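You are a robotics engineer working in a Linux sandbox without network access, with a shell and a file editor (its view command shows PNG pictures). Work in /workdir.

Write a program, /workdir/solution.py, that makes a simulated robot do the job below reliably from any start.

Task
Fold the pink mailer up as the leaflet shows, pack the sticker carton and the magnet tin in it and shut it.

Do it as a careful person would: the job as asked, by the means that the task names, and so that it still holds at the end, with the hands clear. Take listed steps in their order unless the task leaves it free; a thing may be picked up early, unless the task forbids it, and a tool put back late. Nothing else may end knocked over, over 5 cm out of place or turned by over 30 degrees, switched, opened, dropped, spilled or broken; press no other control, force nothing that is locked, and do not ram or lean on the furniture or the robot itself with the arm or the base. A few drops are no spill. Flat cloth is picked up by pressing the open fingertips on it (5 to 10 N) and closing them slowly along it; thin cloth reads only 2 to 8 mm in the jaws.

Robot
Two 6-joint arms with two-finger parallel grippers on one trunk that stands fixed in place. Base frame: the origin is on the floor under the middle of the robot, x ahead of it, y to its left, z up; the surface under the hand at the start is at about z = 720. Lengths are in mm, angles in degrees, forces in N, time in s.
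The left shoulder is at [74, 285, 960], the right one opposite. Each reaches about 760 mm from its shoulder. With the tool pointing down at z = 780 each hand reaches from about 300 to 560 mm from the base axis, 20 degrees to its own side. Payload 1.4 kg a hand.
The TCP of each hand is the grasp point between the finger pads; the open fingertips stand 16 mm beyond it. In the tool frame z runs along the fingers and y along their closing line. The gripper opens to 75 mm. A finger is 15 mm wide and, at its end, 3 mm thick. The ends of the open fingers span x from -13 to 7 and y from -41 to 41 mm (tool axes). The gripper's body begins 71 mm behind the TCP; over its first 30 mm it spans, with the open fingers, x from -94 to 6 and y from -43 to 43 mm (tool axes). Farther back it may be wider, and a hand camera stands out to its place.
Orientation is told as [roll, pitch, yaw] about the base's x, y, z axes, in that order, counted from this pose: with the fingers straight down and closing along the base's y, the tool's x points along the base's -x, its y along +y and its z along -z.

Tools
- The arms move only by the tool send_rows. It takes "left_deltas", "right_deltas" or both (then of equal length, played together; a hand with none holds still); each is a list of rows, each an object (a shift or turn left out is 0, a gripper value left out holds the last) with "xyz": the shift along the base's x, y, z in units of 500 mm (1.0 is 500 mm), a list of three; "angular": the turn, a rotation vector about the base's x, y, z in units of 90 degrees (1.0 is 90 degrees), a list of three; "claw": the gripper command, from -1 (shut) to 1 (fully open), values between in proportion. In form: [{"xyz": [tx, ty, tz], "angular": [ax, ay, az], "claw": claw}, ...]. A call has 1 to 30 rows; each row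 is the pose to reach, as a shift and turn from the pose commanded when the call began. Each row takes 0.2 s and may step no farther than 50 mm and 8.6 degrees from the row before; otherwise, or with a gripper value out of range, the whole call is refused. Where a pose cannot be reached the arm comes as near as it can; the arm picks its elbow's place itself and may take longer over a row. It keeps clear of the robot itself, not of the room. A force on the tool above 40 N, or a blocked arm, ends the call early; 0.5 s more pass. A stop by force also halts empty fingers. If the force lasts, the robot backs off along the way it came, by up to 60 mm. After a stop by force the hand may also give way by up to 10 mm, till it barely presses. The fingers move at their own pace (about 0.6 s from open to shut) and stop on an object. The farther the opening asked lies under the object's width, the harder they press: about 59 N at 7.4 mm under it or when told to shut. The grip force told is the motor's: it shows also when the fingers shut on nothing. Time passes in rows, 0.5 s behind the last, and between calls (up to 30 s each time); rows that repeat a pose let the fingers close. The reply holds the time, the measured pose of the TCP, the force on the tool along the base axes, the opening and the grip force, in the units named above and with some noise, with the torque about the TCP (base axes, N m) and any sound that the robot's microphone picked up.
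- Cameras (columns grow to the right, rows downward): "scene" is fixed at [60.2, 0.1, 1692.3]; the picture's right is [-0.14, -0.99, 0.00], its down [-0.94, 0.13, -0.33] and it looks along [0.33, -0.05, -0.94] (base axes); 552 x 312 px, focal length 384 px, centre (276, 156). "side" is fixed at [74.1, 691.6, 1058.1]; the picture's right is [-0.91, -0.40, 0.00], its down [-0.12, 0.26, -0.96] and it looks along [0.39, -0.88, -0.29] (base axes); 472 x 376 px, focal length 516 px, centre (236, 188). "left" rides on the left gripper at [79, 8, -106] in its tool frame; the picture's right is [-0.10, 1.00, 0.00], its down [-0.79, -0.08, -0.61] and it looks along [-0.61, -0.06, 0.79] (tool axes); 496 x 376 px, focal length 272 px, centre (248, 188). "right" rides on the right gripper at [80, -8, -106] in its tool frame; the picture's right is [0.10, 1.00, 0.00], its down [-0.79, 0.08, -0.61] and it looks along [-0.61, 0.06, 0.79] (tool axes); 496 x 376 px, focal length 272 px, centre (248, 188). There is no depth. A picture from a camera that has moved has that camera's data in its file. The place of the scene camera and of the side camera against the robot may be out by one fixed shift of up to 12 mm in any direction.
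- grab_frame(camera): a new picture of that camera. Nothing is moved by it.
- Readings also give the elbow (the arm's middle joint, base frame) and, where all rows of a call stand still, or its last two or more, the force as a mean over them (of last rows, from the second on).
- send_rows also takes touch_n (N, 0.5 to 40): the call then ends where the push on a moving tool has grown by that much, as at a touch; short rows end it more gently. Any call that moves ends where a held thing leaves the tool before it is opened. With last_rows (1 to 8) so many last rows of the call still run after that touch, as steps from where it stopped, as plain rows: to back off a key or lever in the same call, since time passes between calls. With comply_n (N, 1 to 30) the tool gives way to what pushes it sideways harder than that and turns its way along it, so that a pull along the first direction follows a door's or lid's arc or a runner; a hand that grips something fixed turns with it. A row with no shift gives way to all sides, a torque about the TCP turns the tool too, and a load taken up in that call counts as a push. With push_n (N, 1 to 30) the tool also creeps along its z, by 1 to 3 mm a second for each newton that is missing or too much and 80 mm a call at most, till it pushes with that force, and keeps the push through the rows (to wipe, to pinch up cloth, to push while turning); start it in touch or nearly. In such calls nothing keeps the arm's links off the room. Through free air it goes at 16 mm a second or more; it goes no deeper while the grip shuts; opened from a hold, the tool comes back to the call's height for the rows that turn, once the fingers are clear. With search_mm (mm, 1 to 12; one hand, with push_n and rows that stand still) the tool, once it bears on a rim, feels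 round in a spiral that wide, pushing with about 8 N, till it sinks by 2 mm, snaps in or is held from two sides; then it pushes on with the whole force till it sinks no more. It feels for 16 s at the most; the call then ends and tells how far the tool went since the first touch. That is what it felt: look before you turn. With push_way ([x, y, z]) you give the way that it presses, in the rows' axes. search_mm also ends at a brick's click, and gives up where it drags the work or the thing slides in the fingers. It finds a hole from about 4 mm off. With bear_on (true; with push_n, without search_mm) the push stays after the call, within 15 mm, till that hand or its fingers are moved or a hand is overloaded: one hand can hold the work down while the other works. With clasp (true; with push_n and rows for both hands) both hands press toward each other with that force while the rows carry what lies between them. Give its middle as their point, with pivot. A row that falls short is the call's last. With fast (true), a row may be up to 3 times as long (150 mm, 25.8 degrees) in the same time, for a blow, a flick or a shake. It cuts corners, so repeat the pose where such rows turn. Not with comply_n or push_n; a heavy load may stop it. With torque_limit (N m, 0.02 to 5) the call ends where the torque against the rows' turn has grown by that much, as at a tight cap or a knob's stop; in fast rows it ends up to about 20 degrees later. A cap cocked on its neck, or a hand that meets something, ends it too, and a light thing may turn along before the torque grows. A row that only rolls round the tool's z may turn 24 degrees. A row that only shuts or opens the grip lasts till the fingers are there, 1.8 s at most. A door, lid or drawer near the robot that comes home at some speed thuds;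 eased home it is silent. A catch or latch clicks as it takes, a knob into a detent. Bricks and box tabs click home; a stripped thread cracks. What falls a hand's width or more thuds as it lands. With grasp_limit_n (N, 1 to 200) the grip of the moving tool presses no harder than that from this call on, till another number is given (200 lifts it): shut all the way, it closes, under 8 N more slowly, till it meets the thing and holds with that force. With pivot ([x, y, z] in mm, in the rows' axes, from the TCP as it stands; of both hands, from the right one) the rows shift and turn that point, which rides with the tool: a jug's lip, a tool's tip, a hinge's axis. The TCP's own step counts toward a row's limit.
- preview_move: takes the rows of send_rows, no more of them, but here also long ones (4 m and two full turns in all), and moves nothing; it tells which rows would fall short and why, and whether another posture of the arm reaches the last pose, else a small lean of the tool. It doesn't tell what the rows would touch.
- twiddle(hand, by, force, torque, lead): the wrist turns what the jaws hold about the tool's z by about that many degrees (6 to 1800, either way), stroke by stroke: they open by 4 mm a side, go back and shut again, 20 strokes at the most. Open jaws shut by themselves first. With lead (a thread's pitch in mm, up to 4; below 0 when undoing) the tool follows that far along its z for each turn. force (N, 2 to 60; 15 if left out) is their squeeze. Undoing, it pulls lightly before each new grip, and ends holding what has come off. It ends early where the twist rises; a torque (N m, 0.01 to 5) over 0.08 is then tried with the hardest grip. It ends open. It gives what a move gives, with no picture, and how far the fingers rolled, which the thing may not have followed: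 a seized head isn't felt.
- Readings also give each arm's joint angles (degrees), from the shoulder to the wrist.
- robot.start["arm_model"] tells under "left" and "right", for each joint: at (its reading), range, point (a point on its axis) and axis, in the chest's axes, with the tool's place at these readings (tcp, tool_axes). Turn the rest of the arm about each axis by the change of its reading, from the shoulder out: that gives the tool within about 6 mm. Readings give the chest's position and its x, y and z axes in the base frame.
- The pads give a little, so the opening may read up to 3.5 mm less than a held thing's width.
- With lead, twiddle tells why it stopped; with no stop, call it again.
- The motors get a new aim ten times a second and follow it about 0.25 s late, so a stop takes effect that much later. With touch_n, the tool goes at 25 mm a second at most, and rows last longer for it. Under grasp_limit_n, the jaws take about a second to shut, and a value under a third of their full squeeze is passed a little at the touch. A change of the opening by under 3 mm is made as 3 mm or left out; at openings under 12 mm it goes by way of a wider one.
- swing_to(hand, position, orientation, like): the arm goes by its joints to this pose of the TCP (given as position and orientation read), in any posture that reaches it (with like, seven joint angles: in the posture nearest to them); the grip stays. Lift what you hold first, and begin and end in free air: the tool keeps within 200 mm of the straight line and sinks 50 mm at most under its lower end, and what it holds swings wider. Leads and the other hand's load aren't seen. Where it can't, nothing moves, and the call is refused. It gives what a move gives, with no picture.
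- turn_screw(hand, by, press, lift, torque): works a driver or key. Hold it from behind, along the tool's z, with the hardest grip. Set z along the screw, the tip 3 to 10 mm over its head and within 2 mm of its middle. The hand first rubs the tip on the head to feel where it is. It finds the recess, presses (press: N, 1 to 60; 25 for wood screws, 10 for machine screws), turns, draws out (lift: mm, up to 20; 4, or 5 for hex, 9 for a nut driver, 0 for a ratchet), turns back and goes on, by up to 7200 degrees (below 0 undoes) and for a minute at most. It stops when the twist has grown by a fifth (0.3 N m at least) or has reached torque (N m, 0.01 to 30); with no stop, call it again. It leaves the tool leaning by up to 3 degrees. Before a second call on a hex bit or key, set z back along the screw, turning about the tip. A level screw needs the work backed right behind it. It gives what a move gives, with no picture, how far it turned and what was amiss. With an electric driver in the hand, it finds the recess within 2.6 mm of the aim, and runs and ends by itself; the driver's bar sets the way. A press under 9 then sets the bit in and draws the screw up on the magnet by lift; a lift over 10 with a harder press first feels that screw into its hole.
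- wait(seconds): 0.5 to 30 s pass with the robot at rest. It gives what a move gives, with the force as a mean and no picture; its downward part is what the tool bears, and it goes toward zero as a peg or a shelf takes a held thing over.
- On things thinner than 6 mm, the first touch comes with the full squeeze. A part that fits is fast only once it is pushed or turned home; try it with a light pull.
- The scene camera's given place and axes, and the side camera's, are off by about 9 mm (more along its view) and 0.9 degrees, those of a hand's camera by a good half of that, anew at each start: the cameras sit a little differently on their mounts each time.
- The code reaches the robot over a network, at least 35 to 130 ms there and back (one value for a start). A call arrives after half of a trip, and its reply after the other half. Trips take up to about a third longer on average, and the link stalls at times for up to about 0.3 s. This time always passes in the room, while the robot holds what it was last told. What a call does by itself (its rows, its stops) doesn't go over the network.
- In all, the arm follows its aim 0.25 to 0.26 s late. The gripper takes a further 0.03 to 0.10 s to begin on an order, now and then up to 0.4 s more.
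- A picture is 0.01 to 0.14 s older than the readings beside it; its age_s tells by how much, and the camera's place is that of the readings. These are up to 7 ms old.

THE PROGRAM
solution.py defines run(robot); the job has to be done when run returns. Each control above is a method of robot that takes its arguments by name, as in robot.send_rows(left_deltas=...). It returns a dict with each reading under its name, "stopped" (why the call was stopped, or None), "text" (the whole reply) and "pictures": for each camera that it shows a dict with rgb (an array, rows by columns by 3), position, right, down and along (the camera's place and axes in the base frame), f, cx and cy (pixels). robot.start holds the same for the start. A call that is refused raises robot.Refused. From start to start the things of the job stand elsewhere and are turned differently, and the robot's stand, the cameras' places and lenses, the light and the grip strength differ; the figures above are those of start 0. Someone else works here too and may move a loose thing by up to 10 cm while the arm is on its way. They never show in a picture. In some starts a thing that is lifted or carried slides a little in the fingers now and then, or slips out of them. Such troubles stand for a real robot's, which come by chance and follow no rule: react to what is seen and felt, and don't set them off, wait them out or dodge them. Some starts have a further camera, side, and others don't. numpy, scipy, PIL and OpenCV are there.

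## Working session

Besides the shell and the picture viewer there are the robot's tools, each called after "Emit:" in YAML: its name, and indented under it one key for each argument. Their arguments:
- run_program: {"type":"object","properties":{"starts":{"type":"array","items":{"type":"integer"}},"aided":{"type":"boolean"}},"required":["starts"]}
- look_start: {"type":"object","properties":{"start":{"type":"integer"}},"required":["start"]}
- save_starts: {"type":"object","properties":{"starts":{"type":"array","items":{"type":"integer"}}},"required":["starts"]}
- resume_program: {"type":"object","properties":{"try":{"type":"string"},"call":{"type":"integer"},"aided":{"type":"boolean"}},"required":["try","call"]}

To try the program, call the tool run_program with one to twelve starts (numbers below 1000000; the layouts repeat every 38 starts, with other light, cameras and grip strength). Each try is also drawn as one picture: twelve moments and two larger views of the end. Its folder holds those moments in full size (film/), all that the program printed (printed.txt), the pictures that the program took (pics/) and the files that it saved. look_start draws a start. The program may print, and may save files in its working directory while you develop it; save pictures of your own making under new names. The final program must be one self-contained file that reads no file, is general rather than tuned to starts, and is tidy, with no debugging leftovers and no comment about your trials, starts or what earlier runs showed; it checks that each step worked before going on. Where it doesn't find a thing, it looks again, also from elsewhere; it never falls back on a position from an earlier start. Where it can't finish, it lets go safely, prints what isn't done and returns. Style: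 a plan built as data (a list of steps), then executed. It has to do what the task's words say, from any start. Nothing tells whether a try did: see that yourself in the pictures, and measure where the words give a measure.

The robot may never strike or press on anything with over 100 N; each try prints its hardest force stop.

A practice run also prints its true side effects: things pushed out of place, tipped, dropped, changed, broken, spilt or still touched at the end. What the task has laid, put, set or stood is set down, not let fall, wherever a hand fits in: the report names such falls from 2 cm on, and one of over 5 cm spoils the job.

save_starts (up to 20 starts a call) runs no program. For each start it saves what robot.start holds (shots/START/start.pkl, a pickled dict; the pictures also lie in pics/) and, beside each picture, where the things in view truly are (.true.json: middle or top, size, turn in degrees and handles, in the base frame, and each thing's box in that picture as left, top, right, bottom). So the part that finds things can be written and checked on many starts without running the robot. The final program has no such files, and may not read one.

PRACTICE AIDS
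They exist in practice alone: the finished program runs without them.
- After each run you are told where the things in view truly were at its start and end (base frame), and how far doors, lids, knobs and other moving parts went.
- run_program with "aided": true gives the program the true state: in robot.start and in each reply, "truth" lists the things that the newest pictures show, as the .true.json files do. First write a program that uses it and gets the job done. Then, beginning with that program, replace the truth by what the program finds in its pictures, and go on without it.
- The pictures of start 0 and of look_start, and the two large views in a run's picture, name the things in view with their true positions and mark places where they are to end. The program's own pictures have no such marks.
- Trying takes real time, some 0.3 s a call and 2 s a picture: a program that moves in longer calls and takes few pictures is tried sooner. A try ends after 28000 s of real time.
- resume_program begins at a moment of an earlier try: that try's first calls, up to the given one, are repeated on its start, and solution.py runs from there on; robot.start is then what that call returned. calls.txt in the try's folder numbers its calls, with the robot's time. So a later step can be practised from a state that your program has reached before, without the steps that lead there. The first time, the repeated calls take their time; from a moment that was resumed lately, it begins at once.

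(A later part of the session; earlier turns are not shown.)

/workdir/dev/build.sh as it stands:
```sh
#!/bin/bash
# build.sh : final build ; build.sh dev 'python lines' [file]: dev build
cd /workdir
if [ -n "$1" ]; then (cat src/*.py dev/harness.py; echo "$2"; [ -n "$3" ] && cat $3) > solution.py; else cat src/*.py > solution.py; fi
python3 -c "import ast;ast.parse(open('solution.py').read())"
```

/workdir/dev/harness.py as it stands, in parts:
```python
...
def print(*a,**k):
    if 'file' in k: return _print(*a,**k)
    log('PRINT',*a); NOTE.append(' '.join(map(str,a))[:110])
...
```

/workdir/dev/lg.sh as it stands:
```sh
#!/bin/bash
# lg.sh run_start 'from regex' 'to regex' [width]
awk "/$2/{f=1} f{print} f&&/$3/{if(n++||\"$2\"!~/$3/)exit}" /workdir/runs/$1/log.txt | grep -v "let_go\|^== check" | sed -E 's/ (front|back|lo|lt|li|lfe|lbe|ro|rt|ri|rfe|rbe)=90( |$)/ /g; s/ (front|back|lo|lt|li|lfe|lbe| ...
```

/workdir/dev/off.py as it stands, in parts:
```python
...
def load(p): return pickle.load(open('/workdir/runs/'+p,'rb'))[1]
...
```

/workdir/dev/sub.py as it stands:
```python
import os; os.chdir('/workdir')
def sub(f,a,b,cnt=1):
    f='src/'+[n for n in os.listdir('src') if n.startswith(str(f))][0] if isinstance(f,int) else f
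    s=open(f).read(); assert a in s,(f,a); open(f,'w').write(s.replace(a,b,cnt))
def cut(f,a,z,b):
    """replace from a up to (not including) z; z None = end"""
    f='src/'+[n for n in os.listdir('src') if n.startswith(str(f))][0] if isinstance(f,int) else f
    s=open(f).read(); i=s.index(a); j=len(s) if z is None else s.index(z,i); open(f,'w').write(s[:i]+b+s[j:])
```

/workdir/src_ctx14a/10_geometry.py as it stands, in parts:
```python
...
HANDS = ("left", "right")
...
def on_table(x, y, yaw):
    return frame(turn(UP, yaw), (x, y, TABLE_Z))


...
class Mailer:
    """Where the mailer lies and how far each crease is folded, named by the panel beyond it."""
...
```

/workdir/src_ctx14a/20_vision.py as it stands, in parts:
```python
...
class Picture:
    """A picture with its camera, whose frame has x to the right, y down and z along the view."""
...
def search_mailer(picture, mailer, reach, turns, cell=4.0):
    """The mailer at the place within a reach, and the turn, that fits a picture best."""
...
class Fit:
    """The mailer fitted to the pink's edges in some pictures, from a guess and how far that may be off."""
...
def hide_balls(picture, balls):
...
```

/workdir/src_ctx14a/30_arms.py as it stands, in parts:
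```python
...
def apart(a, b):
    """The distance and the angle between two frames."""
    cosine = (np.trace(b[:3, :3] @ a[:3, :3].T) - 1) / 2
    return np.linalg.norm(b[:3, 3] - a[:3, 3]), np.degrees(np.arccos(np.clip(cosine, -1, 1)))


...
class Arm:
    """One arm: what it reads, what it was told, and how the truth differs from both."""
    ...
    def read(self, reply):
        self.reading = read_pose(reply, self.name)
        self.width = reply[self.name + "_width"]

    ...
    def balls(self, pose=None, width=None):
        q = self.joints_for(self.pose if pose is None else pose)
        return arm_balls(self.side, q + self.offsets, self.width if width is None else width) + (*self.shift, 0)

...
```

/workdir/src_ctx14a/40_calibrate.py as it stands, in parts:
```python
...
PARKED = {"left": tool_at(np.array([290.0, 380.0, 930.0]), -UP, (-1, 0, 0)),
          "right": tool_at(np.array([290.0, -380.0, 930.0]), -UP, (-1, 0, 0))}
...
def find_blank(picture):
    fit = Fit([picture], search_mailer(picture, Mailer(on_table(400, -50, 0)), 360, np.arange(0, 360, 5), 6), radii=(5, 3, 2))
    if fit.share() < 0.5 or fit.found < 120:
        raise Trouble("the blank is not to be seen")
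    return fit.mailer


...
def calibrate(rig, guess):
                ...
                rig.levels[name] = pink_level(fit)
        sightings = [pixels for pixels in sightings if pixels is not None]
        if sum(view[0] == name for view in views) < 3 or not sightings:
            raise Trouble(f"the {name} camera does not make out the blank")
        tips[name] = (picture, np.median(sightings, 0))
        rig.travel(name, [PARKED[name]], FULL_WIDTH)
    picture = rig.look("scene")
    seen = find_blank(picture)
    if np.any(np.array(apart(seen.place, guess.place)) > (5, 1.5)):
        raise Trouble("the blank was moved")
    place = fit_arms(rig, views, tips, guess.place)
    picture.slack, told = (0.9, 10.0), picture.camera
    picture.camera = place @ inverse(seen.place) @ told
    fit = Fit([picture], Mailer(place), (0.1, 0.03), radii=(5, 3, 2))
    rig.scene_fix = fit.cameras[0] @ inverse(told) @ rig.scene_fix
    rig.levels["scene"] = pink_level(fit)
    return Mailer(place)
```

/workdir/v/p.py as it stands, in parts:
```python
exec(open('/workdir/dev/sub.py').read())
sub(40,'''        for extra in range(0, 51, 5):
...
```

```bash
cd /workdir; python3 - <<'E'
exec(open('dev/sub.py').read())
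sub(40,'''    fit = Fit([picture], search_mailer(picture, Mailer(on_table(400, -50, 0)), 360, np.arange(0, 360, 5), 6), radii=(5, 3, 2))
''','''    rough = search_mailer(picture, Mailer(on_table(400, -50, 0)), 360, np.arange(0, 360, 5), 6)
    fit = Fit([picture], Fit([picture], rough, radii=(6, 5, 3)).mailer, radii=(5, 3, 2))
''')
sub(40,"> (5, 1.5)):","> (10, 2)):")
E
cat > /tmp/c2.py <<'E'
exec(open('/workdir/dev/off.py').read())
import json
from PIL import Image
start=pickle.load(open('/workdir/shots/21/start.pkl','rb')); arms={h:Arm(h,start) for h in HANDS}
for run in sorted(glob.glob('/workdir/runs/079*')):
    P=[]
    for f in sorted(glob.glob(f'{run}/pics/*_scene.png'))[1:3]:
        d=json.load(open(f[:-3]+'json')); d['rgb']=np.array(Image.open(f).convert('RGB')); p=Picture(d)
        for h,a in arms.items(): hide_balls(p,a.balls(PARKED[h],75))
        P.append(find_blank(p).place)
    print(run[-12:],np.round(apart(*P),1),P[0][:2,3],p.eye)
E
python3 /tmp/c2.py; dev/build.sh dev 'CHEAT=False; SAVE=True'
```

```text
079_start100 [0.3 0. ] [327.2 -22.4] [ 125.8 -111.8 1802. ]
079_start103 [0.4 0. ] [456.6 -43.5] [ 262.6 -206.8 1699. ]
079_start106 [0.6 0. ] [310.8 -43.1] [ 219.9  179.7 1732.3]
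079_start109 [1.6 0. ] [ 381.  -137.7] [  97.8   28.9 1776.6]
079_start112 [2.8 0. ] [436.2  67.6] [ 785.8   84.9 1704.1]
079_start115 [1.3 0. ] [ 294.5 -102. ] [ 102.6 -175.9 1682.9]
079_start118 [2. 0.] [ 465.9 -105.1] [ 272.5   43.3 1829.6]
079_start123 [0.1 0. ] [396.4 -18.2] [ 200.8 -510.8 2061.7]
079_start127 [2.5 0. ] [304.2 -53.5] [ 313.3 -309.4 2100. ]
079_start131 [6.7 0. ] [455.8 -70.2] [ 309.6  -34.7 1872.9]
079_start134 [0.5 0. ] [ 248.2 -107.9] [ -29.6 -295.1 2002.7]
079_start135 [3.9 0. ] [ 453.6 -182.9] [ 326.2 -479.4 1735. ]
```

Emit:
run_program:
  starts: [112,150,188]
  aided: true

```text
start 112: the program ran to its end; ended at 1051 s after 715 calls; force stops 0; side effects: none; picture: runs/080_start112/film.png
truly, at the start (base frame, mm): pink mailer middle [430.0, 68.0, 721.0], turned -174.0 degrees; sticker carton middle [496.0, 350.0, 728.0], turned 130.0 degrees; pink mailer inside top [430.0, 64.0, 723.0], turned -174.0 degrees; magnet tin middle [480.0, -276.0, 728.0], turned 112.0 degrees; pink mailer right front ear middle [306.0, 140.0, 721.0], turned to -0.0 degrees (shut 90.0, open 0.0); pink mailer front wall middle [420.0, 153.0, 721.0], turned to 0.0 degrees (shut 90.0, open 0.0); pink mailer right outer wall middle [307.0, 55.0, 721.0], turned to -0.0 degrees (shut 90.0, open 0.0); pink mailer right wall top middle [275.0, 51.0, 721.0], turned to -0.0 degrees (shut 90.0, open 0.0); pink mailer right inner wall middle [243.0, 48.0, 721.0], turned to -0.0 degrees (shut 90.0, open 0.0); pink mailer left front ear middle [534.0, 165.0, 721.0], turned to -0.0 degrees (shut 90.0, open 0.0); pink mailer right back ear middle [325.0, -29.0, 721.0], turned to 0.0 degrees (shut 90.0, open 0.0); pink mailer right lid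 wing middle [345.0, -113.0, 721.0], turned to 0.0 degrees (shut 90.0, open 0.0); pink mailer back wall middle [439.0, -18.0, 721.0], turned to -0.0 degrees (shut 90.0, open 0.0); pink mailer left outer wall middle [552.0, 82.0, 721.0], turned to -0.0 degrees (shut 90.0, open 0.0); pink mailer left wall top middle [585.0, 85.0, 721.0], turned to 0.0 degrees (shut 90.0, open 0.0); pink mailer lid middle [448.0, -101.0, 721.0], turned to -0.0 degrees (shut 90.0, open 0.0)
truly, at the end (base frame, mm): pink mailer middle [406.0, -12.0, 721.0], turned -115.0 degrees; sticker carton middle [427.0, 8.0, 731.0], turned 155.0 degrees; pink mailer inside top [410.0, -14.0, 723.0], turned -115.0 degrees; magnet tin middle [392.0, -54.0, 731.0], turned 177.0 degrees; pink mailer right wall top middle [368.0, -94.0, 781.0], turned to 88.2 degrees (shut 90.0, open 0.0); pink mailer right outer wall middle [367.0, -97.0, 751.0], turned to 89.5 degrees (shut 90.0, open 0.0); pink mailer right back ear middle [397.0, -107.0, 749.0], turned to 89.5 degrees (shut 90.0, open 0.0); pink mailer right inner wall middle [370.0, -91.0, 752.0], turned to 91.1 degrees (shut 90.0, open 0.0); pink mailer right lid wing middle [373.0, -87.0, 756.0], turned to 90.6 degrees (shut 90.0, open 0.0); pink mailer right front ear middle [340.0, -81.0, 750.0], turned to 89.5 degrees (shut 90.0, open 0.0); pink mailer left front ear middle [415.0, 83.0, 750.0], turned to 89.5 degrees (shut 90.0, open 0.0); pink mailer left wall top middle [444.0, 69.0, 780.0], turned to 94.3 degrees (shut 90.0, open 0.0); pink mailer left outer wall middle [446.0, 72.0, 751.0], turned to 89.6 degrees (shut 90.0, open 0.0); pink mailer left lid wing middle [442.0, 62.0, 757.0], turned to 88.4 degrees (shut 90.0, open 0.0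); pink mailer left inner wall middle [443.0, 66.0, 751.0], turned to 85.5 degrees (shut 90.0, open 0.0); pink mailer lid middle [407.0, -13.0, 778.0], turned to 91.3 degrees (shut 90.0, open 0.0)
truly, parts that move: pink mailer right front ear turns from 90 (shut) to 0 (open) degrees: -0 at the start, -76.8 to 168.2 on the way, 89.5 at the end; pink mailer front wall turns from 90 (shut) to 0 (open) degrees: 0 at the start, 0 to 160.8 on the way, 89.3 at the end; pink mailer right outer wall turns from 90 (shut) to 0 (open) degrees: -0 at the start, -0 to 90.4 on the way, 89.5 at the end; pink mailer right wall top turns from 90 (shut) to 0 (open) degrees: -0 at the start, -0.1 to 89.4 on the way, 88.2 at the end; pink mailer right inner wall turns from 90 (shut) to 0 (open) degrees: -0 at the start, -0 to 110.7 on the way, 91.1 at the end; pink mailer left front ear turns from 90 (shut) to 0 (open) degrees: -0 at the start, -76.8 to 171.9 on the way, 89.5 at the end; pink mailer right back ear turns from 90 (shut) to 0 (open) degrees: 0 at the start, -78.2 to 164.1 on the way, 89.5 at the end; pink mailer right lid wing turns from 90 (shut) to 0 (open) degrees: 0 at the start, 0 to 171.2 on the way, 90.6 at the end
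end 14 (401,-12,-115) err(-5,0,-0) front=90 back=90 lid=90 tuck=84[88] lo=90 lt=90[94] li=90[86] lfe=90 lbe=90 lw=87 ro=90 rt=90 ri=90 rfe=90 rbe=90 rw=90 real 1331s

start 150: the program ran to its end; ended at 1062 s after 742 calls; force stops 0; side effects: none; picture: runs/080_start150/film.png
truly, at the start (base frame, mm): pink mailer middle [430.0, 68.0, 721.0], turned -174.0 degrees; sticker carton middle [496.0, 350.0, 728.0], turned 130.0 degrees; pink mailer inside top [430.0, 64.0, 723.0], turned -174.0 degrees; magnet tin middle [480.0, -276.0, 728.0], turned 112.0 degrees; pink mailer right lid wing middle [345.0, -113.0, 721.0], turned to 0.0 degrees (shut 90.0, open 0.0); pink mailer right back ear middle [325.0, -29.0, 721.0], turned to 0.0 degrees (shut 90.0, open 0.0); pink mailer lid middle [448.0, -101.0, 721.0], turned to -0.0 degrees (shut 90.0, open 0.0); pink mailer back wall middle [439.0, -17.0, 721.0], turned to -0.0 degrees (shut 90.0, open 0.0); pink mailer right outer wall middle [307.0, 55.0, 721.0], turned to -0.0 degrees (shut 90.0, open 0.0); pink mailer tuck flap middle [457.0, -181.0, 721.0], turned to 0.0 degrees (shut 90.0, open 0.0); pink mailer right wall top middle [275.0, 51.0, 721.0], turned to -0.0 degrees (shut 90.0, open 0.0); pink mailer right inner wall middle [243.0, 48.0, 721.0], turned to -0.0 degrees (shut 90.0, open 0.0); pink mailer left lid wing middle [551.0, -91.0, 721.0], turned to 0.0 degrees (shut 90.0, open 0.0); pink mailer right front ear middle [306.0, 140.0, 721.0], turned to -0.0 degrees (shut 90.0, open 0.0); pink mailer left back ear middle [553.0, -3.0, 721.0], turned to 0.0 degrees (shut 90.0, open 0.0); pink mailer front wall middle [420.0, 153.0, 721.0], turned to 0.0 degrees (shut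 90.0, open 0.0)
truly, at the end (base frame, mm): pink mailer middle [410.0, -11.0, 721.0], turned -116.0 degrees; sticker carton middle [425.0, 7.0, 731.0], turned 155.0 degrees; pink mailer inside top [414.0, -13.0, 723.0], turned -116.0 degrees; magnet tin middle [393.0, -50.0, 731.0], turned 179.0 degrees; pink mailer right wall top middle [371.0, -93.0, 781.0], turned to 88.8 degrees (shut 90.0, open 0.0); pink mailer right outer wall middle [369.0, -95.0, 751.0], turned to 89.5 degrees (shut 90.0, open 0.0); pink mailer right back ear middle [399.0, -106.0, 749.0], turned to 89.5 degrees (shut 90.0, open 0.0); pink mailer right inner wall middle [372.0, -89.0, 752.0], turned to 90.5 degrees (shut 90.0, open 0.0); pink mailer right lid wing middle [375.0, -85.0, 756.0], turned to 90.7 degrees (shut 90.0, open 0.0); pink mailer right front ear middle [342.0, -78.0, 750.0], turned to 89.5 degrees (shut 90.0, open 0.0); pink mailer left front ear middle [421.0, 84.0, 750.0], turned to 89.5 degrees (shut 90.0, open 0.0); pink mailer left wall top middle [450.0, 70.0, 780.0], turned to 92.8 degrees (shut 90.0, open 0.0); pink mailer left outer wall middle [451.0, 73.0, 751.0], turned to 89.5 degrees (shut 90.0, open 0.0); pink mailer left inner wall middle [448.0, 66.0, 751.0], turned to 86.5 degrees (shut 90.0, open 0.0); pink mailer left lid wing middle [446.0, 61.0, 757.0], turned to 92.4 degrees (shut 90.0, open 0.0); pink mailer front wall middle [359.0, 13.0, 751.0], turned to 89.4 degrees (shut 90.0, open 0.0)
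truly, parts that move: pink mailer right lid wing turns from 90 (shut) to 0 (open) degrees: 0 at the start, 0 to 171.5 on the way, 90.7 at the end; pink mailer right back ear turns from 90 (shut) to 0 (open) degrees: 0 at the start, -77.2 to 165.7 on the way, 89.5 at the end; pink mailer lid turns from 90 (shut) to 0 (open) degrees: -0 at the start, -73 to 91.5 on the way, 91.4 at the end; pink mailer back wall turns from 90 (shut) to 0 (open) degrees: -0 at the start, -0 to 160.9 on the way, 91 at the end; pink mailer right outer wall turns from 90 (shut) to 0 (open) degrees: -0 at the start, -0 to 90.4 on the way, 89.5 at the end; pink mailer tuck flap turns from 90 (shut) to 0 (open) degrees: 0 at the start, 0 to 126.2 on the way, 88.1 at the end; pink mailer right wall top turns from 90 (shut) to 0 (open) degrees: -0 at the start, -0 to 98.6 on the way, 88.8 at the end; pink mailer right inner wall turns from 90 (shut) to 0 (open) degrees: -0 at the start, -0 to 109.7 on the way, 90.5 at the end
2@52 put the tin out of the way: ok x2 Trying to put the tin out of the way: the tin has been moved
end 14 (405,-10,-117) err(-5,1,-1) front=90 back=90 lid=84[91] tuck=97[88] lo=90 lt=90 li=90 lfe=90 lbe=90 lw=93 ro=90 rt=90 ri=90 rfe=90 rbe=90 rw=90 real 1320s

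start 188: the program ran to its end; ended at 1032 s after 728 calls; force stops 0; side effects: none; picture: runs/080_start188/film.png
truly, at the start (base frame, mm): pink mailer middle [430.0, 68.0, 721.0], turned -174.0 degrees; sticker carton middle [496.0, 350.0, 728.0], turned 130.0 degrees; pink mailer inside top [430.0, 64.0, 723.0], turned -174.0 degrees; magnet tin middle [480.0, -276.0, 728.0], turned 112.0 degrees; pink mailer right lid wing middle [345.0, -113.0, 721.0], turned to 0.0 degrees (shut 90.0, open 0.0); pink mailer right back ear middle [325.0, -29.0, 721.0], turned to 0.0 degrees (shut 90.0, open 0.0); pink mailer lid middle [448.0, -101.0, 721.0], turned to -0.0 degrees (shut 90.0, open 0.0); pink mailer right front ear middle [306.0, 140.0, 721.0], turned to -0.0 degrees (shut 90.0, open 0.0); pink mailer back wall middle [439.0, -18.0, 721.0], turned to -0.0 degrees (shut 90.0, open 0.0); pink mailer tuck flap middle [457.0, -182.0, 721.0], turned to 0.0 degrees (shut 90.0, open 0.0); pink mailer right outer wall middle [307.0, 55.0, 721.0], turned to -0.0 degrees (shut 90.0, open 0.0); pink mailer right wall top middle [275.0, 51.0, 721.0], turned to -0.0 degrees (shut 90.0, open 0.0); pink mailer right inner wall middle [243.0, 48.0, 721.0], turned to -0.0 degrees (shut 90.0, open 0.0); pink mailer front wall middle [420.0, 153.0, 721.0], turned to 0.0 degrees (shut 90.0, open 0.0); pink mailer left lid wing middle [551.0, -91.0, 721.0], turned to 0.0 degrees (shut 90.0, open 0.0); pink mailer left back ear middle [553.0, -3.0, 721.0], turned to 0.0 degrees (shut 90.0, open 0.0)
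truly, at the end (base frame, mm): pink mailer middle [411.0, -11.0, 721.0], turned -115.0 degrees; sticker carton middle [426.0, 7.0, 731.0], turned 155.0 degrees; pink mailer inside top [414.0, -13.0, 723.0], turned -115.0 degrees; magnet tin middle [398.0, -49.0, 731.0], turned 177.0 degrees; pink mailer right wall top middle [373.0, -93.0, 781.0], turned to 88.5 degrees (shut 90.0, open 0.0); pink mailer right outer wall middle [372.0, -96.0, 751.0], turned to 89.5 degrees (shut 90.0, open 0.0); pink mailer right back ear middle [401.0, -106.0, 749.0], turned to 89.5 degrees (shut 90.0, open 0.0); pink mailer right inner wall middle [375.0, -90.0, 752.0], turned to 90.8 degrees (shut 90.0, open 0.0); pink mailer right lid wing middle [377.0, -85.0, 757.0], turned to 92.1 degrees (shut 90.0, open 0.0); pink mailer right front ear middle [344.0, -80.0, 750.0], turned to 89.5 degrees (shut 90.0, open 0.0); pink mailer left front ear middle [419.0, 84.0, 750.0], turned to 89.5 degrees (shut 90.0, open 0.0); pink mailer left wall top middle [448.0, 71.0, 780.0], turned to 93.2 degrees (shut 90.0, open 0.0); pink mailer left outer wall middle [450.0, 74.0, 751.0], turned to 89.5 degrees (shut 90.0, open 0.0); pink mailer left inner wall middle [447.0, 67.0, 751.0], turned to 86.1 degrees (shut 90.0, open 0.0); pink mailer left lid wing middle [445.0, 62.0, 757.0], turned to 92.5 degrees (shut 90.0, open 0.0); pink mailer left back ear middle [477.0, 58.0, 749.0], turned to 89.5 degrees (shut 90.0, open 0.0)
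truly, parts that move: pink mailer right lid wing turns from 90 (shut) to 0 (open) degrees: 0 at the start, -0.4 to 172 on the way, 92.1 at the end; pink mailer right back ear turns from 90 (shut) to 0 (open) degrees: 0 at the start, -75.2 to 161.5 on the way, 89.5 at the end; pink mailer lid turns from 90 (shut) to 0 (open) degrees: -0 at the start, -71.4 to 91.5 on the way, 91.5 at the end; pink mailer right front ear turns from 90 (shut) to 0 (open) degrees: -0 at the start, -74.1 to 172 on the way, 89.5 at the end; pink mailer back wall turns from 90 (shut) to 0 (open) degrees: -0 at the start, -0 to 160.4 on the way, 90.9 at the end; pink mailer tuck flap turns from 90 (shut) to 0 (open) degrees: 0 at the start, 0 to 125.7 on the way, 88 at the end; pink mailer right outer wall turns from 90 (shut) to 0 (open) degrees: -0 at the start, -0 to 90.4 on the way, 89.5 at the end; pink mailer right wall top turns from 90 (shut) to 0 (open) degrees: -0 at the start, -0 to 99.3 on the way, 88.5 at the end
end 14 (408,-10,-115) err(-3,1,0) front=90 back=90 lid=90 tuck=84[88] lo=90 lt=90 li=90 lfe=90 lbe=90 lw=90 ro=90 rt=90 ri=90 rfe=90 rbe=90 rw=92 real 1305s
```

```bash
cd /workdir; ls; ls src; wc -l src/*; cat dev/build.sh; dev/lg.sh 080_start112 'shut the lid try 1' 'STEP 14' | head -120
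```

```text
dev
final_079.py
pics
runs
shots
solution.py
src
src_ctx10a
src_ctx11a
src_ctx12a
src_ctx13a
src_ctx14a
src_ctx8a
src_ctx9a
src_old
start0
v
10_geometry.py
20_vision.py
25_things.py
30_arms.py
40_calibrate.py
50_job.py
60_hand.py
62_moving.py
64_box.py
66_lid.py
70_packing.py
80_plan.py
  148 src/10_geometry.py
  329 src/20_vision.py
   68 src/25_things.py
  269 src/30_arms.py
  112 src/40_calibrate.py
  141 src/50_job.py
  128 src/60_hand.py
  113 src/62_moving.py
  274 src/64_box.py
  129 src/66_lid.py
  146 src/70_packing.py
   93 src/80_plan.py
 1950 total
#!/bin/bash
# build.sh : final build ; build.sh dev 'python lines' [file]: dev build
cd /workdir
if [ -n "$1" ]; then (cat src/*.py dev/harness.py; echo "$2"; [ -n "$3" ] && cat $3) > solution.py; else cat src/*.py > solution.py; fi
python3 -c "import ast;ast.parse(open('solution.py').read())"
#### shut the lid try 1
654 reach l(-44,-56,41.7) w42 F(0,0,0)
658 grip l(-40,-56,36.6) w2.4 g60 F(0,0,1) | x=415 Cx=430 Tx=410
659 take_front l(-42,-49,39.5) w2.4 g60 F(0,0,1) | x=409 y=-8 yaw=-115 tilt=2 Cy=12 Tx=395 Ty=-49
660 settle l(-41,-57,39.5) w2.4 g60 F(0,0,1) | y=-10 Ty=-51
661 withdraw l(-43,-56,39.6) w2.4 g60 F(0,0,0)
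662 grip l(-43,-59,37.6) w35 F(0,0,1) | tilt=0
663 withdraw l(-54,-60,96.1) w35 F(0,0,2)
[668] LOOK 0.70 n 582 0s (410,-8,-115) err(0,1,0) lid=-33 tuck=56 lw=86 rw=91
670 reach l(-107,1,70.1) w12 F(2,1,-1)
672 hold_ridge l(-91,-2,47.1) w13.0 g8 F(0,0,-21) | lt=95 li=86
[675] LOOK 0.69 n 283 1s (412,-9,-115) err(2,0,0) lid=-32 tuck=56 lt=90[95] li=90[86] lw=87 rw=90
677 reach r(1,91,133.9) w74 F(0,0,-1)
679 tuck_in r(-1,49,151.3) w75 F(0,-1,1) | lid=-18
680 tuck_in r(0,10,156.5) w75 F(0,-1,0) | lid=2
681 tuck_in r(0,-24,151.7) w75 F(0,-2,0) | lid=23
682 tuck_in r(0,-52,134.4) w74 F(-1,-2,-3) | lid=46
683 tuck_in r(0,-51,118.5) w50 F(0,0,-2) | lid=52
684 tuck_in r(1,-41,108.3) w36 F(0,1,-2) | lid=56 tuck=83
685 follow r(1,-34,106.0) w36 F(-1,3,-3) | tuck=97
686 settle r(1,-30,103.9) w36 F(-1,3,-2) | tuck=106
688 follow r(1,-26,101.6) w36 F(-1,4,-2) | tuck=114
689 settle r(1,-26,98.8) w36 F(-1,4,-2) | lid=58
690 settle r(0,-25,98.0) w36 F(-1,3,-2) | tuck=116
691 follow r(-1,-27,90.7) w36 F(-1,4,-2) | lid=61 tuck=120
694 follow r(-1,-31,78.2) w36 F(-1,3,-2) | lid=69
695 tuck_in r(-1,-46,86.7) w62 F(1,-2,-1) | tuck=103
696 withdraw l(-146,-18,87.0) w12 F(0,0,0)
697 shut_lid r(-2,-48,85.2) w62 F(-1,-1,-5)
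698 shut_lid r(-2,-50,76.8) w62 F(-1,-1,-5) | lid=77 tuck=100
699 shut_lid r(-1,-51,65.5) w62 F(0,-1,-4) | lid=86 tuck=94
700 shut_lid r(6,-53,56.7) w62 F(1,-1,-9) | lid=91 tuck=88 x=406 y=-12 Cx=427 Cy=8 Tx=392 Ty=-54
701 shut_lid r(8,-55,53.3) w62 F(1,-1,-17)
702 withdraw r(41,-56,134.8) w62 F(0,0,1) | lw=88
[707] LOOK 0.75 n 564 1s (401,-12,-115) err(-5,0,0) lid=90 tuck=84[88] lt=90[94] li=90[86] lw=87 rw=90
STEP 14 @652 shut the lid: ok x1 (401,-12,-115) err(-5,0,0) lid=90 tuck=84[88] lt=90[94] li=90[86] lw=87 rw=90 
```

```bash
cd /workdir; cat src/66_lid*; cat src/80_plan*
```

```text
# ---------------------------------------------------------------- the lid

def lid_axes(job, angle=None):
    """The middle of the lid's hinge, the way from there along the lid, and the way its inside faces."""
    back, lid = job.mailer.angles["back"], job.mailer.angles["lid"] if angle is None else angle
    return FLOOR_Y * BACK + CARD / 2 * UP + ray(BACK, back, WALL), ray(BACK, back + lid), ray(BACK, back + lid + 90)


def fold_tuck(job):
    """Takes the tuck flap from the side and turns it over, letting the lid give way backward."""
    def key(lid, tuck, width=0.5):
        hinge, along, inward = lid_axes(job, lid)
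        radial = ray(along, tuck, 1, inward)
        return Key(hinge + (TUCK_Y - LID_Y) * along + 27 * radial + 52 * OUT,
                   (-ray(radial, 60, 1, OUT), ray(radial, 150, 1, OUT)), width)

    with held_for(job, "right", job.station(FACING - 14.5, 45, 412)) as hand:
        lid, tuck = job.mailer.angles["lid"], job.mailer.angles["tuck"]
        hand.reach(key(lid, tuck, 40), 50)
        hand.grip(0.5)
        for angles in np.linspace((lid, tuck), (-55, 130), 7)[1:]:
            hand.stroke([key(*angles)], 12, swing=6)
        hand.stroke([key(*angles) for angles in np.linspace((-55, 130), (-15, 70), 5)[1:]], 12, swing=6)
        job.assume({"lid": -25.0, "tuck": 65.0})
        hand.withdraw(60, 30)


def bend_wing(job, hand):
    """Takes a wing by its edge and turns it in."""
    def key(angle, width=0.5):
        radial = ray(OUT, angle, 1, inward)
        slant = np.interp(angle, (0, 90), (20, 10))
        return Key(hinge + 60 * along + WING_X * OUT + 25 * radial,
                   (-ray(radial, slant, 1, along), -ray(radial, slant + 90, 1, along)), width)

    hinge, along, inward = lid_axes(job)
    name = f"{hand.name} wing"
    hand.reach(key(job.mailer.angles[name], 36), 50)
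    hand.grip(0.5)
    for angles in np.linspace(job.mailer.angles[name], 118, 9)[1:].reshape(-1, 2):
        hand.stroke([key(angle) for angle in angles], 12, swing=7)
    hand.stroke([key(angle) for angle in np.linspace(118, 62, 5)[1:]], 12, swing=7)
    job.assume({name: 58.0})
    hand.withdraw(60, 30)


def flatten_wing(job, hand):
    """Pushes a half folded wing over with one finger while the other passes behind the lid, and squeezes it flat."""
    def key(out, depth, width, push=0.0, lift=0.0):
        return Key(hinge + 42 * along + out * OUT + (depth - width / 2) * inward,
                   (-ray(OUT, 13, 1, along), -ray(OUT, 103, 1, along)), width, lift * inward - push * OUT)

    hinge, along, inward = lid_axes(job)
    name = f"{hand.name} wing"
    hand.reach(key(WING_X + 12 + 32 / np.tan(np.radians(min(job.mailer.angles[name], 58))), 28, 52), 50)
    for values in ((95, 29, 52, 4, 1), (82, 30, 52, 6, 0.5), (68, 28, 46, 6), (56, 24, 36, 6), (46, 20, 28, 6)):
        hand.stroke([key(*values)])
    hand.grip(10)
    job.assume({name: 90.0})
    hand.stroke([key(50, 62, FULL_WIDTH)], hold=2)
    hand.stroke([key(120, 62, FULL_WIDTH)], 15)


def fold_wing(job, side):
    name = f"{side} wing"
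    with held_for(job, side, job.station(FACING - 14 * END[side])) as hand:
        if job.mailer.angles[name] < 45:
            bend_wing(job, hand)
            hand.look(LID_RANGES, {name: range(0, 101, 10)})
        if job.mailer.angles[name] >= 45:
            flatten_wing(job, hand)


def gape_of(job):
    return 180 - job.mailer.angles["back"] - job.mailer.angles["lid"]


def hold_ridge(holder):
    """Presses one finger on a side wall's top, with the other against its outer face so that it cannot slip inside."""
    key = Key(np.array([88, 3, 57]), (54, 18, 0), 12)
    holder.reach(key._replace(tip=key.tip + ray(OUT, 36, 18)), 40)
    holder.stroke([key._replace(tip=key.tip - ray(OUT, 36, 2)), key._replace(force=-23 * UP)], 6)


def on_lid(job, gape, reach, slope, width=FULL_WIDTH, down=0.0, back=0.0, lift=0.0):
    """The key with one fingertip on the lid, so far from its hinge, and the other at a slope beyond its front edge."""
    hinge, along, inward = lid_axes(job, 180 - gape - job.mailer.angles["back"])
    pointing = ray(along, slope + 90, 1, inward)
    return Key(hinge + reach * along - (CARD / 2 + lift) * inward + ray(along, slope, width / 2, inward) - 2.5 * pointing,
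               (ray(pointing, 25, 1, -OUT), OUT), width, down * inward - back * along)


def tuck_in(job, hand, holder):
    """Swings the lid over with one finger and bends the tuck flap in behind the front wall with the other."""
    def swung(gape, **more):
        return key(gape, 97, gape - np.interp(gape, (40, 80), (14, 0)), **more)

    key = partial(on_lid, job)
    hold_ridge(holder)
    if holder.push[2] > -12:
        raise Trouble(f"the {holder.name} hand has slipped off the side wall")
    hand.look()
    gape = gape_of(job)
    hand.reach(swung(gape, lift=np.interp(gape, (70, 115), (12, 22))), 70)
    for gapes in np.linspace(gape, 36, 8).reshape(-1, 2):
        hand.stroke([swung(gape, down=1.5) for gape in gapes])
    hand.stroke([key(36, 97, 40, 50, 1.5)], swing=6)
    hand.stroke([key(36, 94, 60, 36, 1.5, 1)], swing=6)
    for gape, reach in ((36, 85), (35, 77), (27, 77), (19, 77)):
        hand.follow([key(gape, reach, 60, 36)], 4)
        job.rig.settle({hand.name: hand.pose(key(gape, reach, 60, 36))}, 2, 2)
    hand.stroke([key(18, 78, 42, 46, 2.5, 1), key(17, 80, 17, 62, 2.5)], swing=6)
    holder.withdraw()


def shut_lid(job):
    """Tucks the flap in, unless it is in already, and presses the lid home."""
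    hand, holder = Hand(job, "right"), Hand(job, "left")
    if gape_of(job) > 85:
        bring(job, job.station(FACING - 26, -10), (15, 4))
    if gape_of(job) > 24:
        tuck_in(job, hand, holder)
    else:
        hand.reach(on_lid(job, 24, 82, 17, 62, lift=8), 50)
    for gape, down in ((12, 3), (6, 3), (0, 4), (0, 12), (0, 22)):
        hand.stroke([on_lid(job, gape, 82, gape, 62, down)])
    job.assume({"lid": 90.0, "tuck": 90.0})
    hand.withdraw(90)

# ---------------------------------------------------------------- the plan

def survey(job):
    """Finds the blank, learns the arms and the cameras from it, and finds the leaflet."""
    for hand in HANDS:
        job.go(hand, PARKED[hand], FULL_WIDTH)
    job.mailer = calibrate(job.rig, find_blank(job.rig.look("scene")))
    job.leaflet = find_leaflet(job.rig.look("scene"), job.mailer)


def let_go(job):
    """Sets down what is carried, opens the hands and takes them clear."""
    if job.carried:
        hand, pose = job.carried
        if job.arms[hand].width > 30:
            job.rig.move({hand: [shifted(pose, (job.arms[hand].pose[2, 3] - pose[2, 3]) * UP), pose]}, step=12)
        job.carried = None
    for name, arm in job.arms.items():
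        job.rig.move({name: [arm.pose]}, step=15)
        job.rig.move({name: [(arm.aim, min(FULL_WIDTH, arm.width + 16))]}, hold=2, grasp_limit_n=FULL_GRIP)
    for name, arm in job.arms.items():
        if arm.tip[2] < TABLE_Z + 190:
            with contextlib.suppress(Trouble):
                job.rig.move({name: [shifted(arm.aim, -70 * arm.aim[:3, 2])]}, step=15)
    for name in HANDS:
        with contextlib.suppress(Trouble):
            job.go(name, PARKED[name])


def folded(name, least):
    return lambda job: job.mailer.angles[name] >= least


# A step: its name, what does it, the ranges in which to look for the angles that it changes, and what shows that it is done.
Step = namedtuple("Step", "name act ranges done tries", defaults=(5,))

PLAN = [
    Step("find the blank and the leaflet", survey, None, lambda job: job.leaflet is not None),
    *[Step(f"put the {name} out of the way", partial(put_aside, name=name), None, partial(is_aside, name=name), 8)
      for name in THING_SIDE],
    Step("raise the front wall", raise_front,
         [{"front": range(0, 131, 10)}] + [{f"{side} front ear": range(-75, 1, 15)} for side in HANDS], folded("front", 80)),
    Step("raise the back wall", raise_back,
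         [{"back": range(0, 111, 10), "lid": range(-60, 16, 15)}] + [{f"{side} back ear": range(-75, 1, 15)} for side in HANDS],
         folded("back", 78)),
    *[Step(f"fold the {side} ears in", partial(fold_ears, side=side), [LID_RANGES] + ear_ranges(side),
           lambda job, side=side: not ears_out(job, side)) for side in HANDS[::-1]],
    *[Step(f"fold and lock the {side} side", partial(fold_side, side=side), [LID_RANGES, side_ranges(side)] + ear_ranges(side),
           lambda job, side=side: side in job.locked, 6) for side in HANDS[::-1]],
    Step("fold the left wing", partial(fold_wing, side="left"), [LID_RANGES, {"left wing": range(0, 121, 10)}],
         folded("left wing", 84)),
    Step("fold the tuck flap", fold_tuck, [LID_RANGES, {"tuck": range(0, 121, 10)}], folded("tuck", 52)),
    Step("fold the right wing", partial(fold_wing, side="right"), [LID_RANGES, {"right wing": range(0, 121, 10)}],
         folded("right wing", 84)),
    *[Step(f"pack the {name}", partial(pack, name=name), None, lambda job, name=name: name in job.packed, 8)
      for name in THING_SIDE],
    Step("shut the lid", shut_lid, [{"lid": range(-40, 96, 9), "tuck": (65, 90)}], lambda job: gape_of(job) < 13),
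]


def attempt(job, step, action):
    """Tells whether an action went through. Where it did not, the hands let go."""
    try:
        action(job)
    except (Trouble, job.rig.robot.Refused) as trouble:
        print(f"Trying to {step.name}: {trouble}")
        let_go(job)
        return False
    return True


def carry_out(job, step):
    """Does a step and looks at what came of it, till it is done or its tries are used up."""
    seen = True
    for _ in range(step.tries):
        if seen and step.done(job):
            break
        if seen:
            attempt(job, step, step.act)
        seen = step.ranges is None or attempt(job, step, lambda job: job.track(*step.ranges))
    return seen and step.done(job)


def run(robot):
    job = Job(robot)
    for number, step in enumerate(PLAN):
        if not carry_out(job, step):
            print("Not done:", "; ".join(step.name for step in PLAN[number:]))
            break
    else:
        print("The mailer is folded, packed and shut.")
    let_go(job)
```

```bash
cd /workdir; ls runs | tail -30; ls runs/079_start112 runs/079_start112/film; ls runs/079_start112/pics | tail -40; sed -n 640,720p runs/079_start112/calls.txt | cut -c1-260; cat runs/079_start112/printed.txt
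```

```text
077_start65
077_start69
077_start74
078_start45
078_start54
078_start56
078_start57
078_start58
078_start59
078_start66
078_start68
078_start71
078_start77
078_start84
078_start87
079_start100
079_start103
079_start106
079_start109
079_start112
079_start115
079_start118
079_start123
079_start127
079_start131
079_start134
079_start135
080_start112
080_start150
080_start188
runs/079_start112:
calls.txt
film
film.png
pics
printed.txt
solution.py

runs/079_start112/film:
00_0s.png
01_47s.png
02_126s.png
03_231s.png
04_400s.png
05_491s.png
06_639s.png
07_785s.png
08_842s.png
09_894s.png
10_1022s.png
11_1116s.png
633_right.json
633_right.png
636_left.json
636_left.png
640_scene.json
640_scene.png
641_left.json
641_left.png
642_right.json
642_right.png
643_scene.json
643_scene.png
646_right.json
646_right.png
652_right.json
652_right.png
664_scene.json
664_scene.png
665_left.json
665_left.png
666_right.json
666_right.png
669_right.json
669_right.png
682_scene.json
682_scene.png
683_left.json
683_left.png
684_right.json
684_right.png
690_scene.json
690_scene.png
691_right.json
691_right.png
730_scene.json
730_scene.png
731_left.json
731_left.png
732_right.json
732_right.png
640 957.2 s send_rows
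641 959.2 s send_rows
642 959.3 s grab_frame
643 959.4 s grab_frame
644 959.5 s grab_frame
645 962.4 s send_rows
646 963.6 s send_rows
647 964.4 s send_rows
648 969.6 s send_rows
649 970.7 s send_rows
650 970.8 s grab_frame
651 970.9 s grab_frame
652 974.8 s send_rows
653 976.4 s send_rows
654 977.2 s send_rows
655 978.0 s send_rows
656 978.9 s send_rows
657 980.9 s send_rows
658 982.7 s send_rows
659 984.1 s send_rows
660 985.5 s send_rows
661 986.7 s send_rows
662 988.3 s send_rows
663 989.3 s send_rows
664 990.1 s send_rows
665 990.9 s send_rows
666 992.5 s send_rows
667 993.3 s send_rows
668 994.1 s send_rows
669 995.7 s send_rows
670 996.5 s send_rows
671 997.3 s send_rows
672 998.7 s send_rows
673 999.5 s send_rows
674 1000.5 s send_rows
675 1003.6 s send_rows
676 1006.6 s send_rows
677 1007.4 s send_rows
678 1008.7 s send_rows
679 1010.2 s send_rows
680 1012.1 s send_rows
681 1013.7 s send_rows
682 1017.5 s send_rows
683 1019.2 s send_rows
684 1022.2 s send_rows
685 1023.0 s swing_to
686 1023.8 s swing_to
687 1024.6 s send_rows
688 1025.4 s send_rows
689 1025.5 s grab_frame
690 1025.6 s grab_frame
691 1025.7 s grab_frame
692 1027.8 s send_rows
693 1029.2 s send_rows
694 1030.0 s send_rows
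695 1031.4 s send_rows
696 1033.0 s send_rows
697 1035.3 s send_rows
698 1037.3 s send_rows
699 1039.9 s send_rows
700 1041.8 s send_rows
701 1042.6 s swing_to
702 1043.4 s swing_to
703 1044.2 s send_rows
704 1045.0 s swing_to
705 1045.8 s swing_to
706 1046.6 s send_rows
707 1048.1 s send_rows
708 1048.9 s send_rows
709 1050.1 s send_rows
710 1051.7 s send_rows
711 1054.1 s send_rows
712 1055.9 s send_rows
713 1058.5 s send_rows
714 1060.4 s send_rows
715 1061.2 s swing_to
716 1062.0 s swing_to
717 1062.8 s send_rows
718 1063.6 s swing_to
719 1064.4 s swing_to
720 1065.2 s send_rows
Trying to shut the lid: the left hand cannot reach
Trying to shut the lid: the right hand met something on its way
Trying to shut the lid: the right hand met something on its way
Trying to shut the lid: the right hand met something on its way
Trying to shut the lid: the right hand met something on its way
Not done: shut the lid
```

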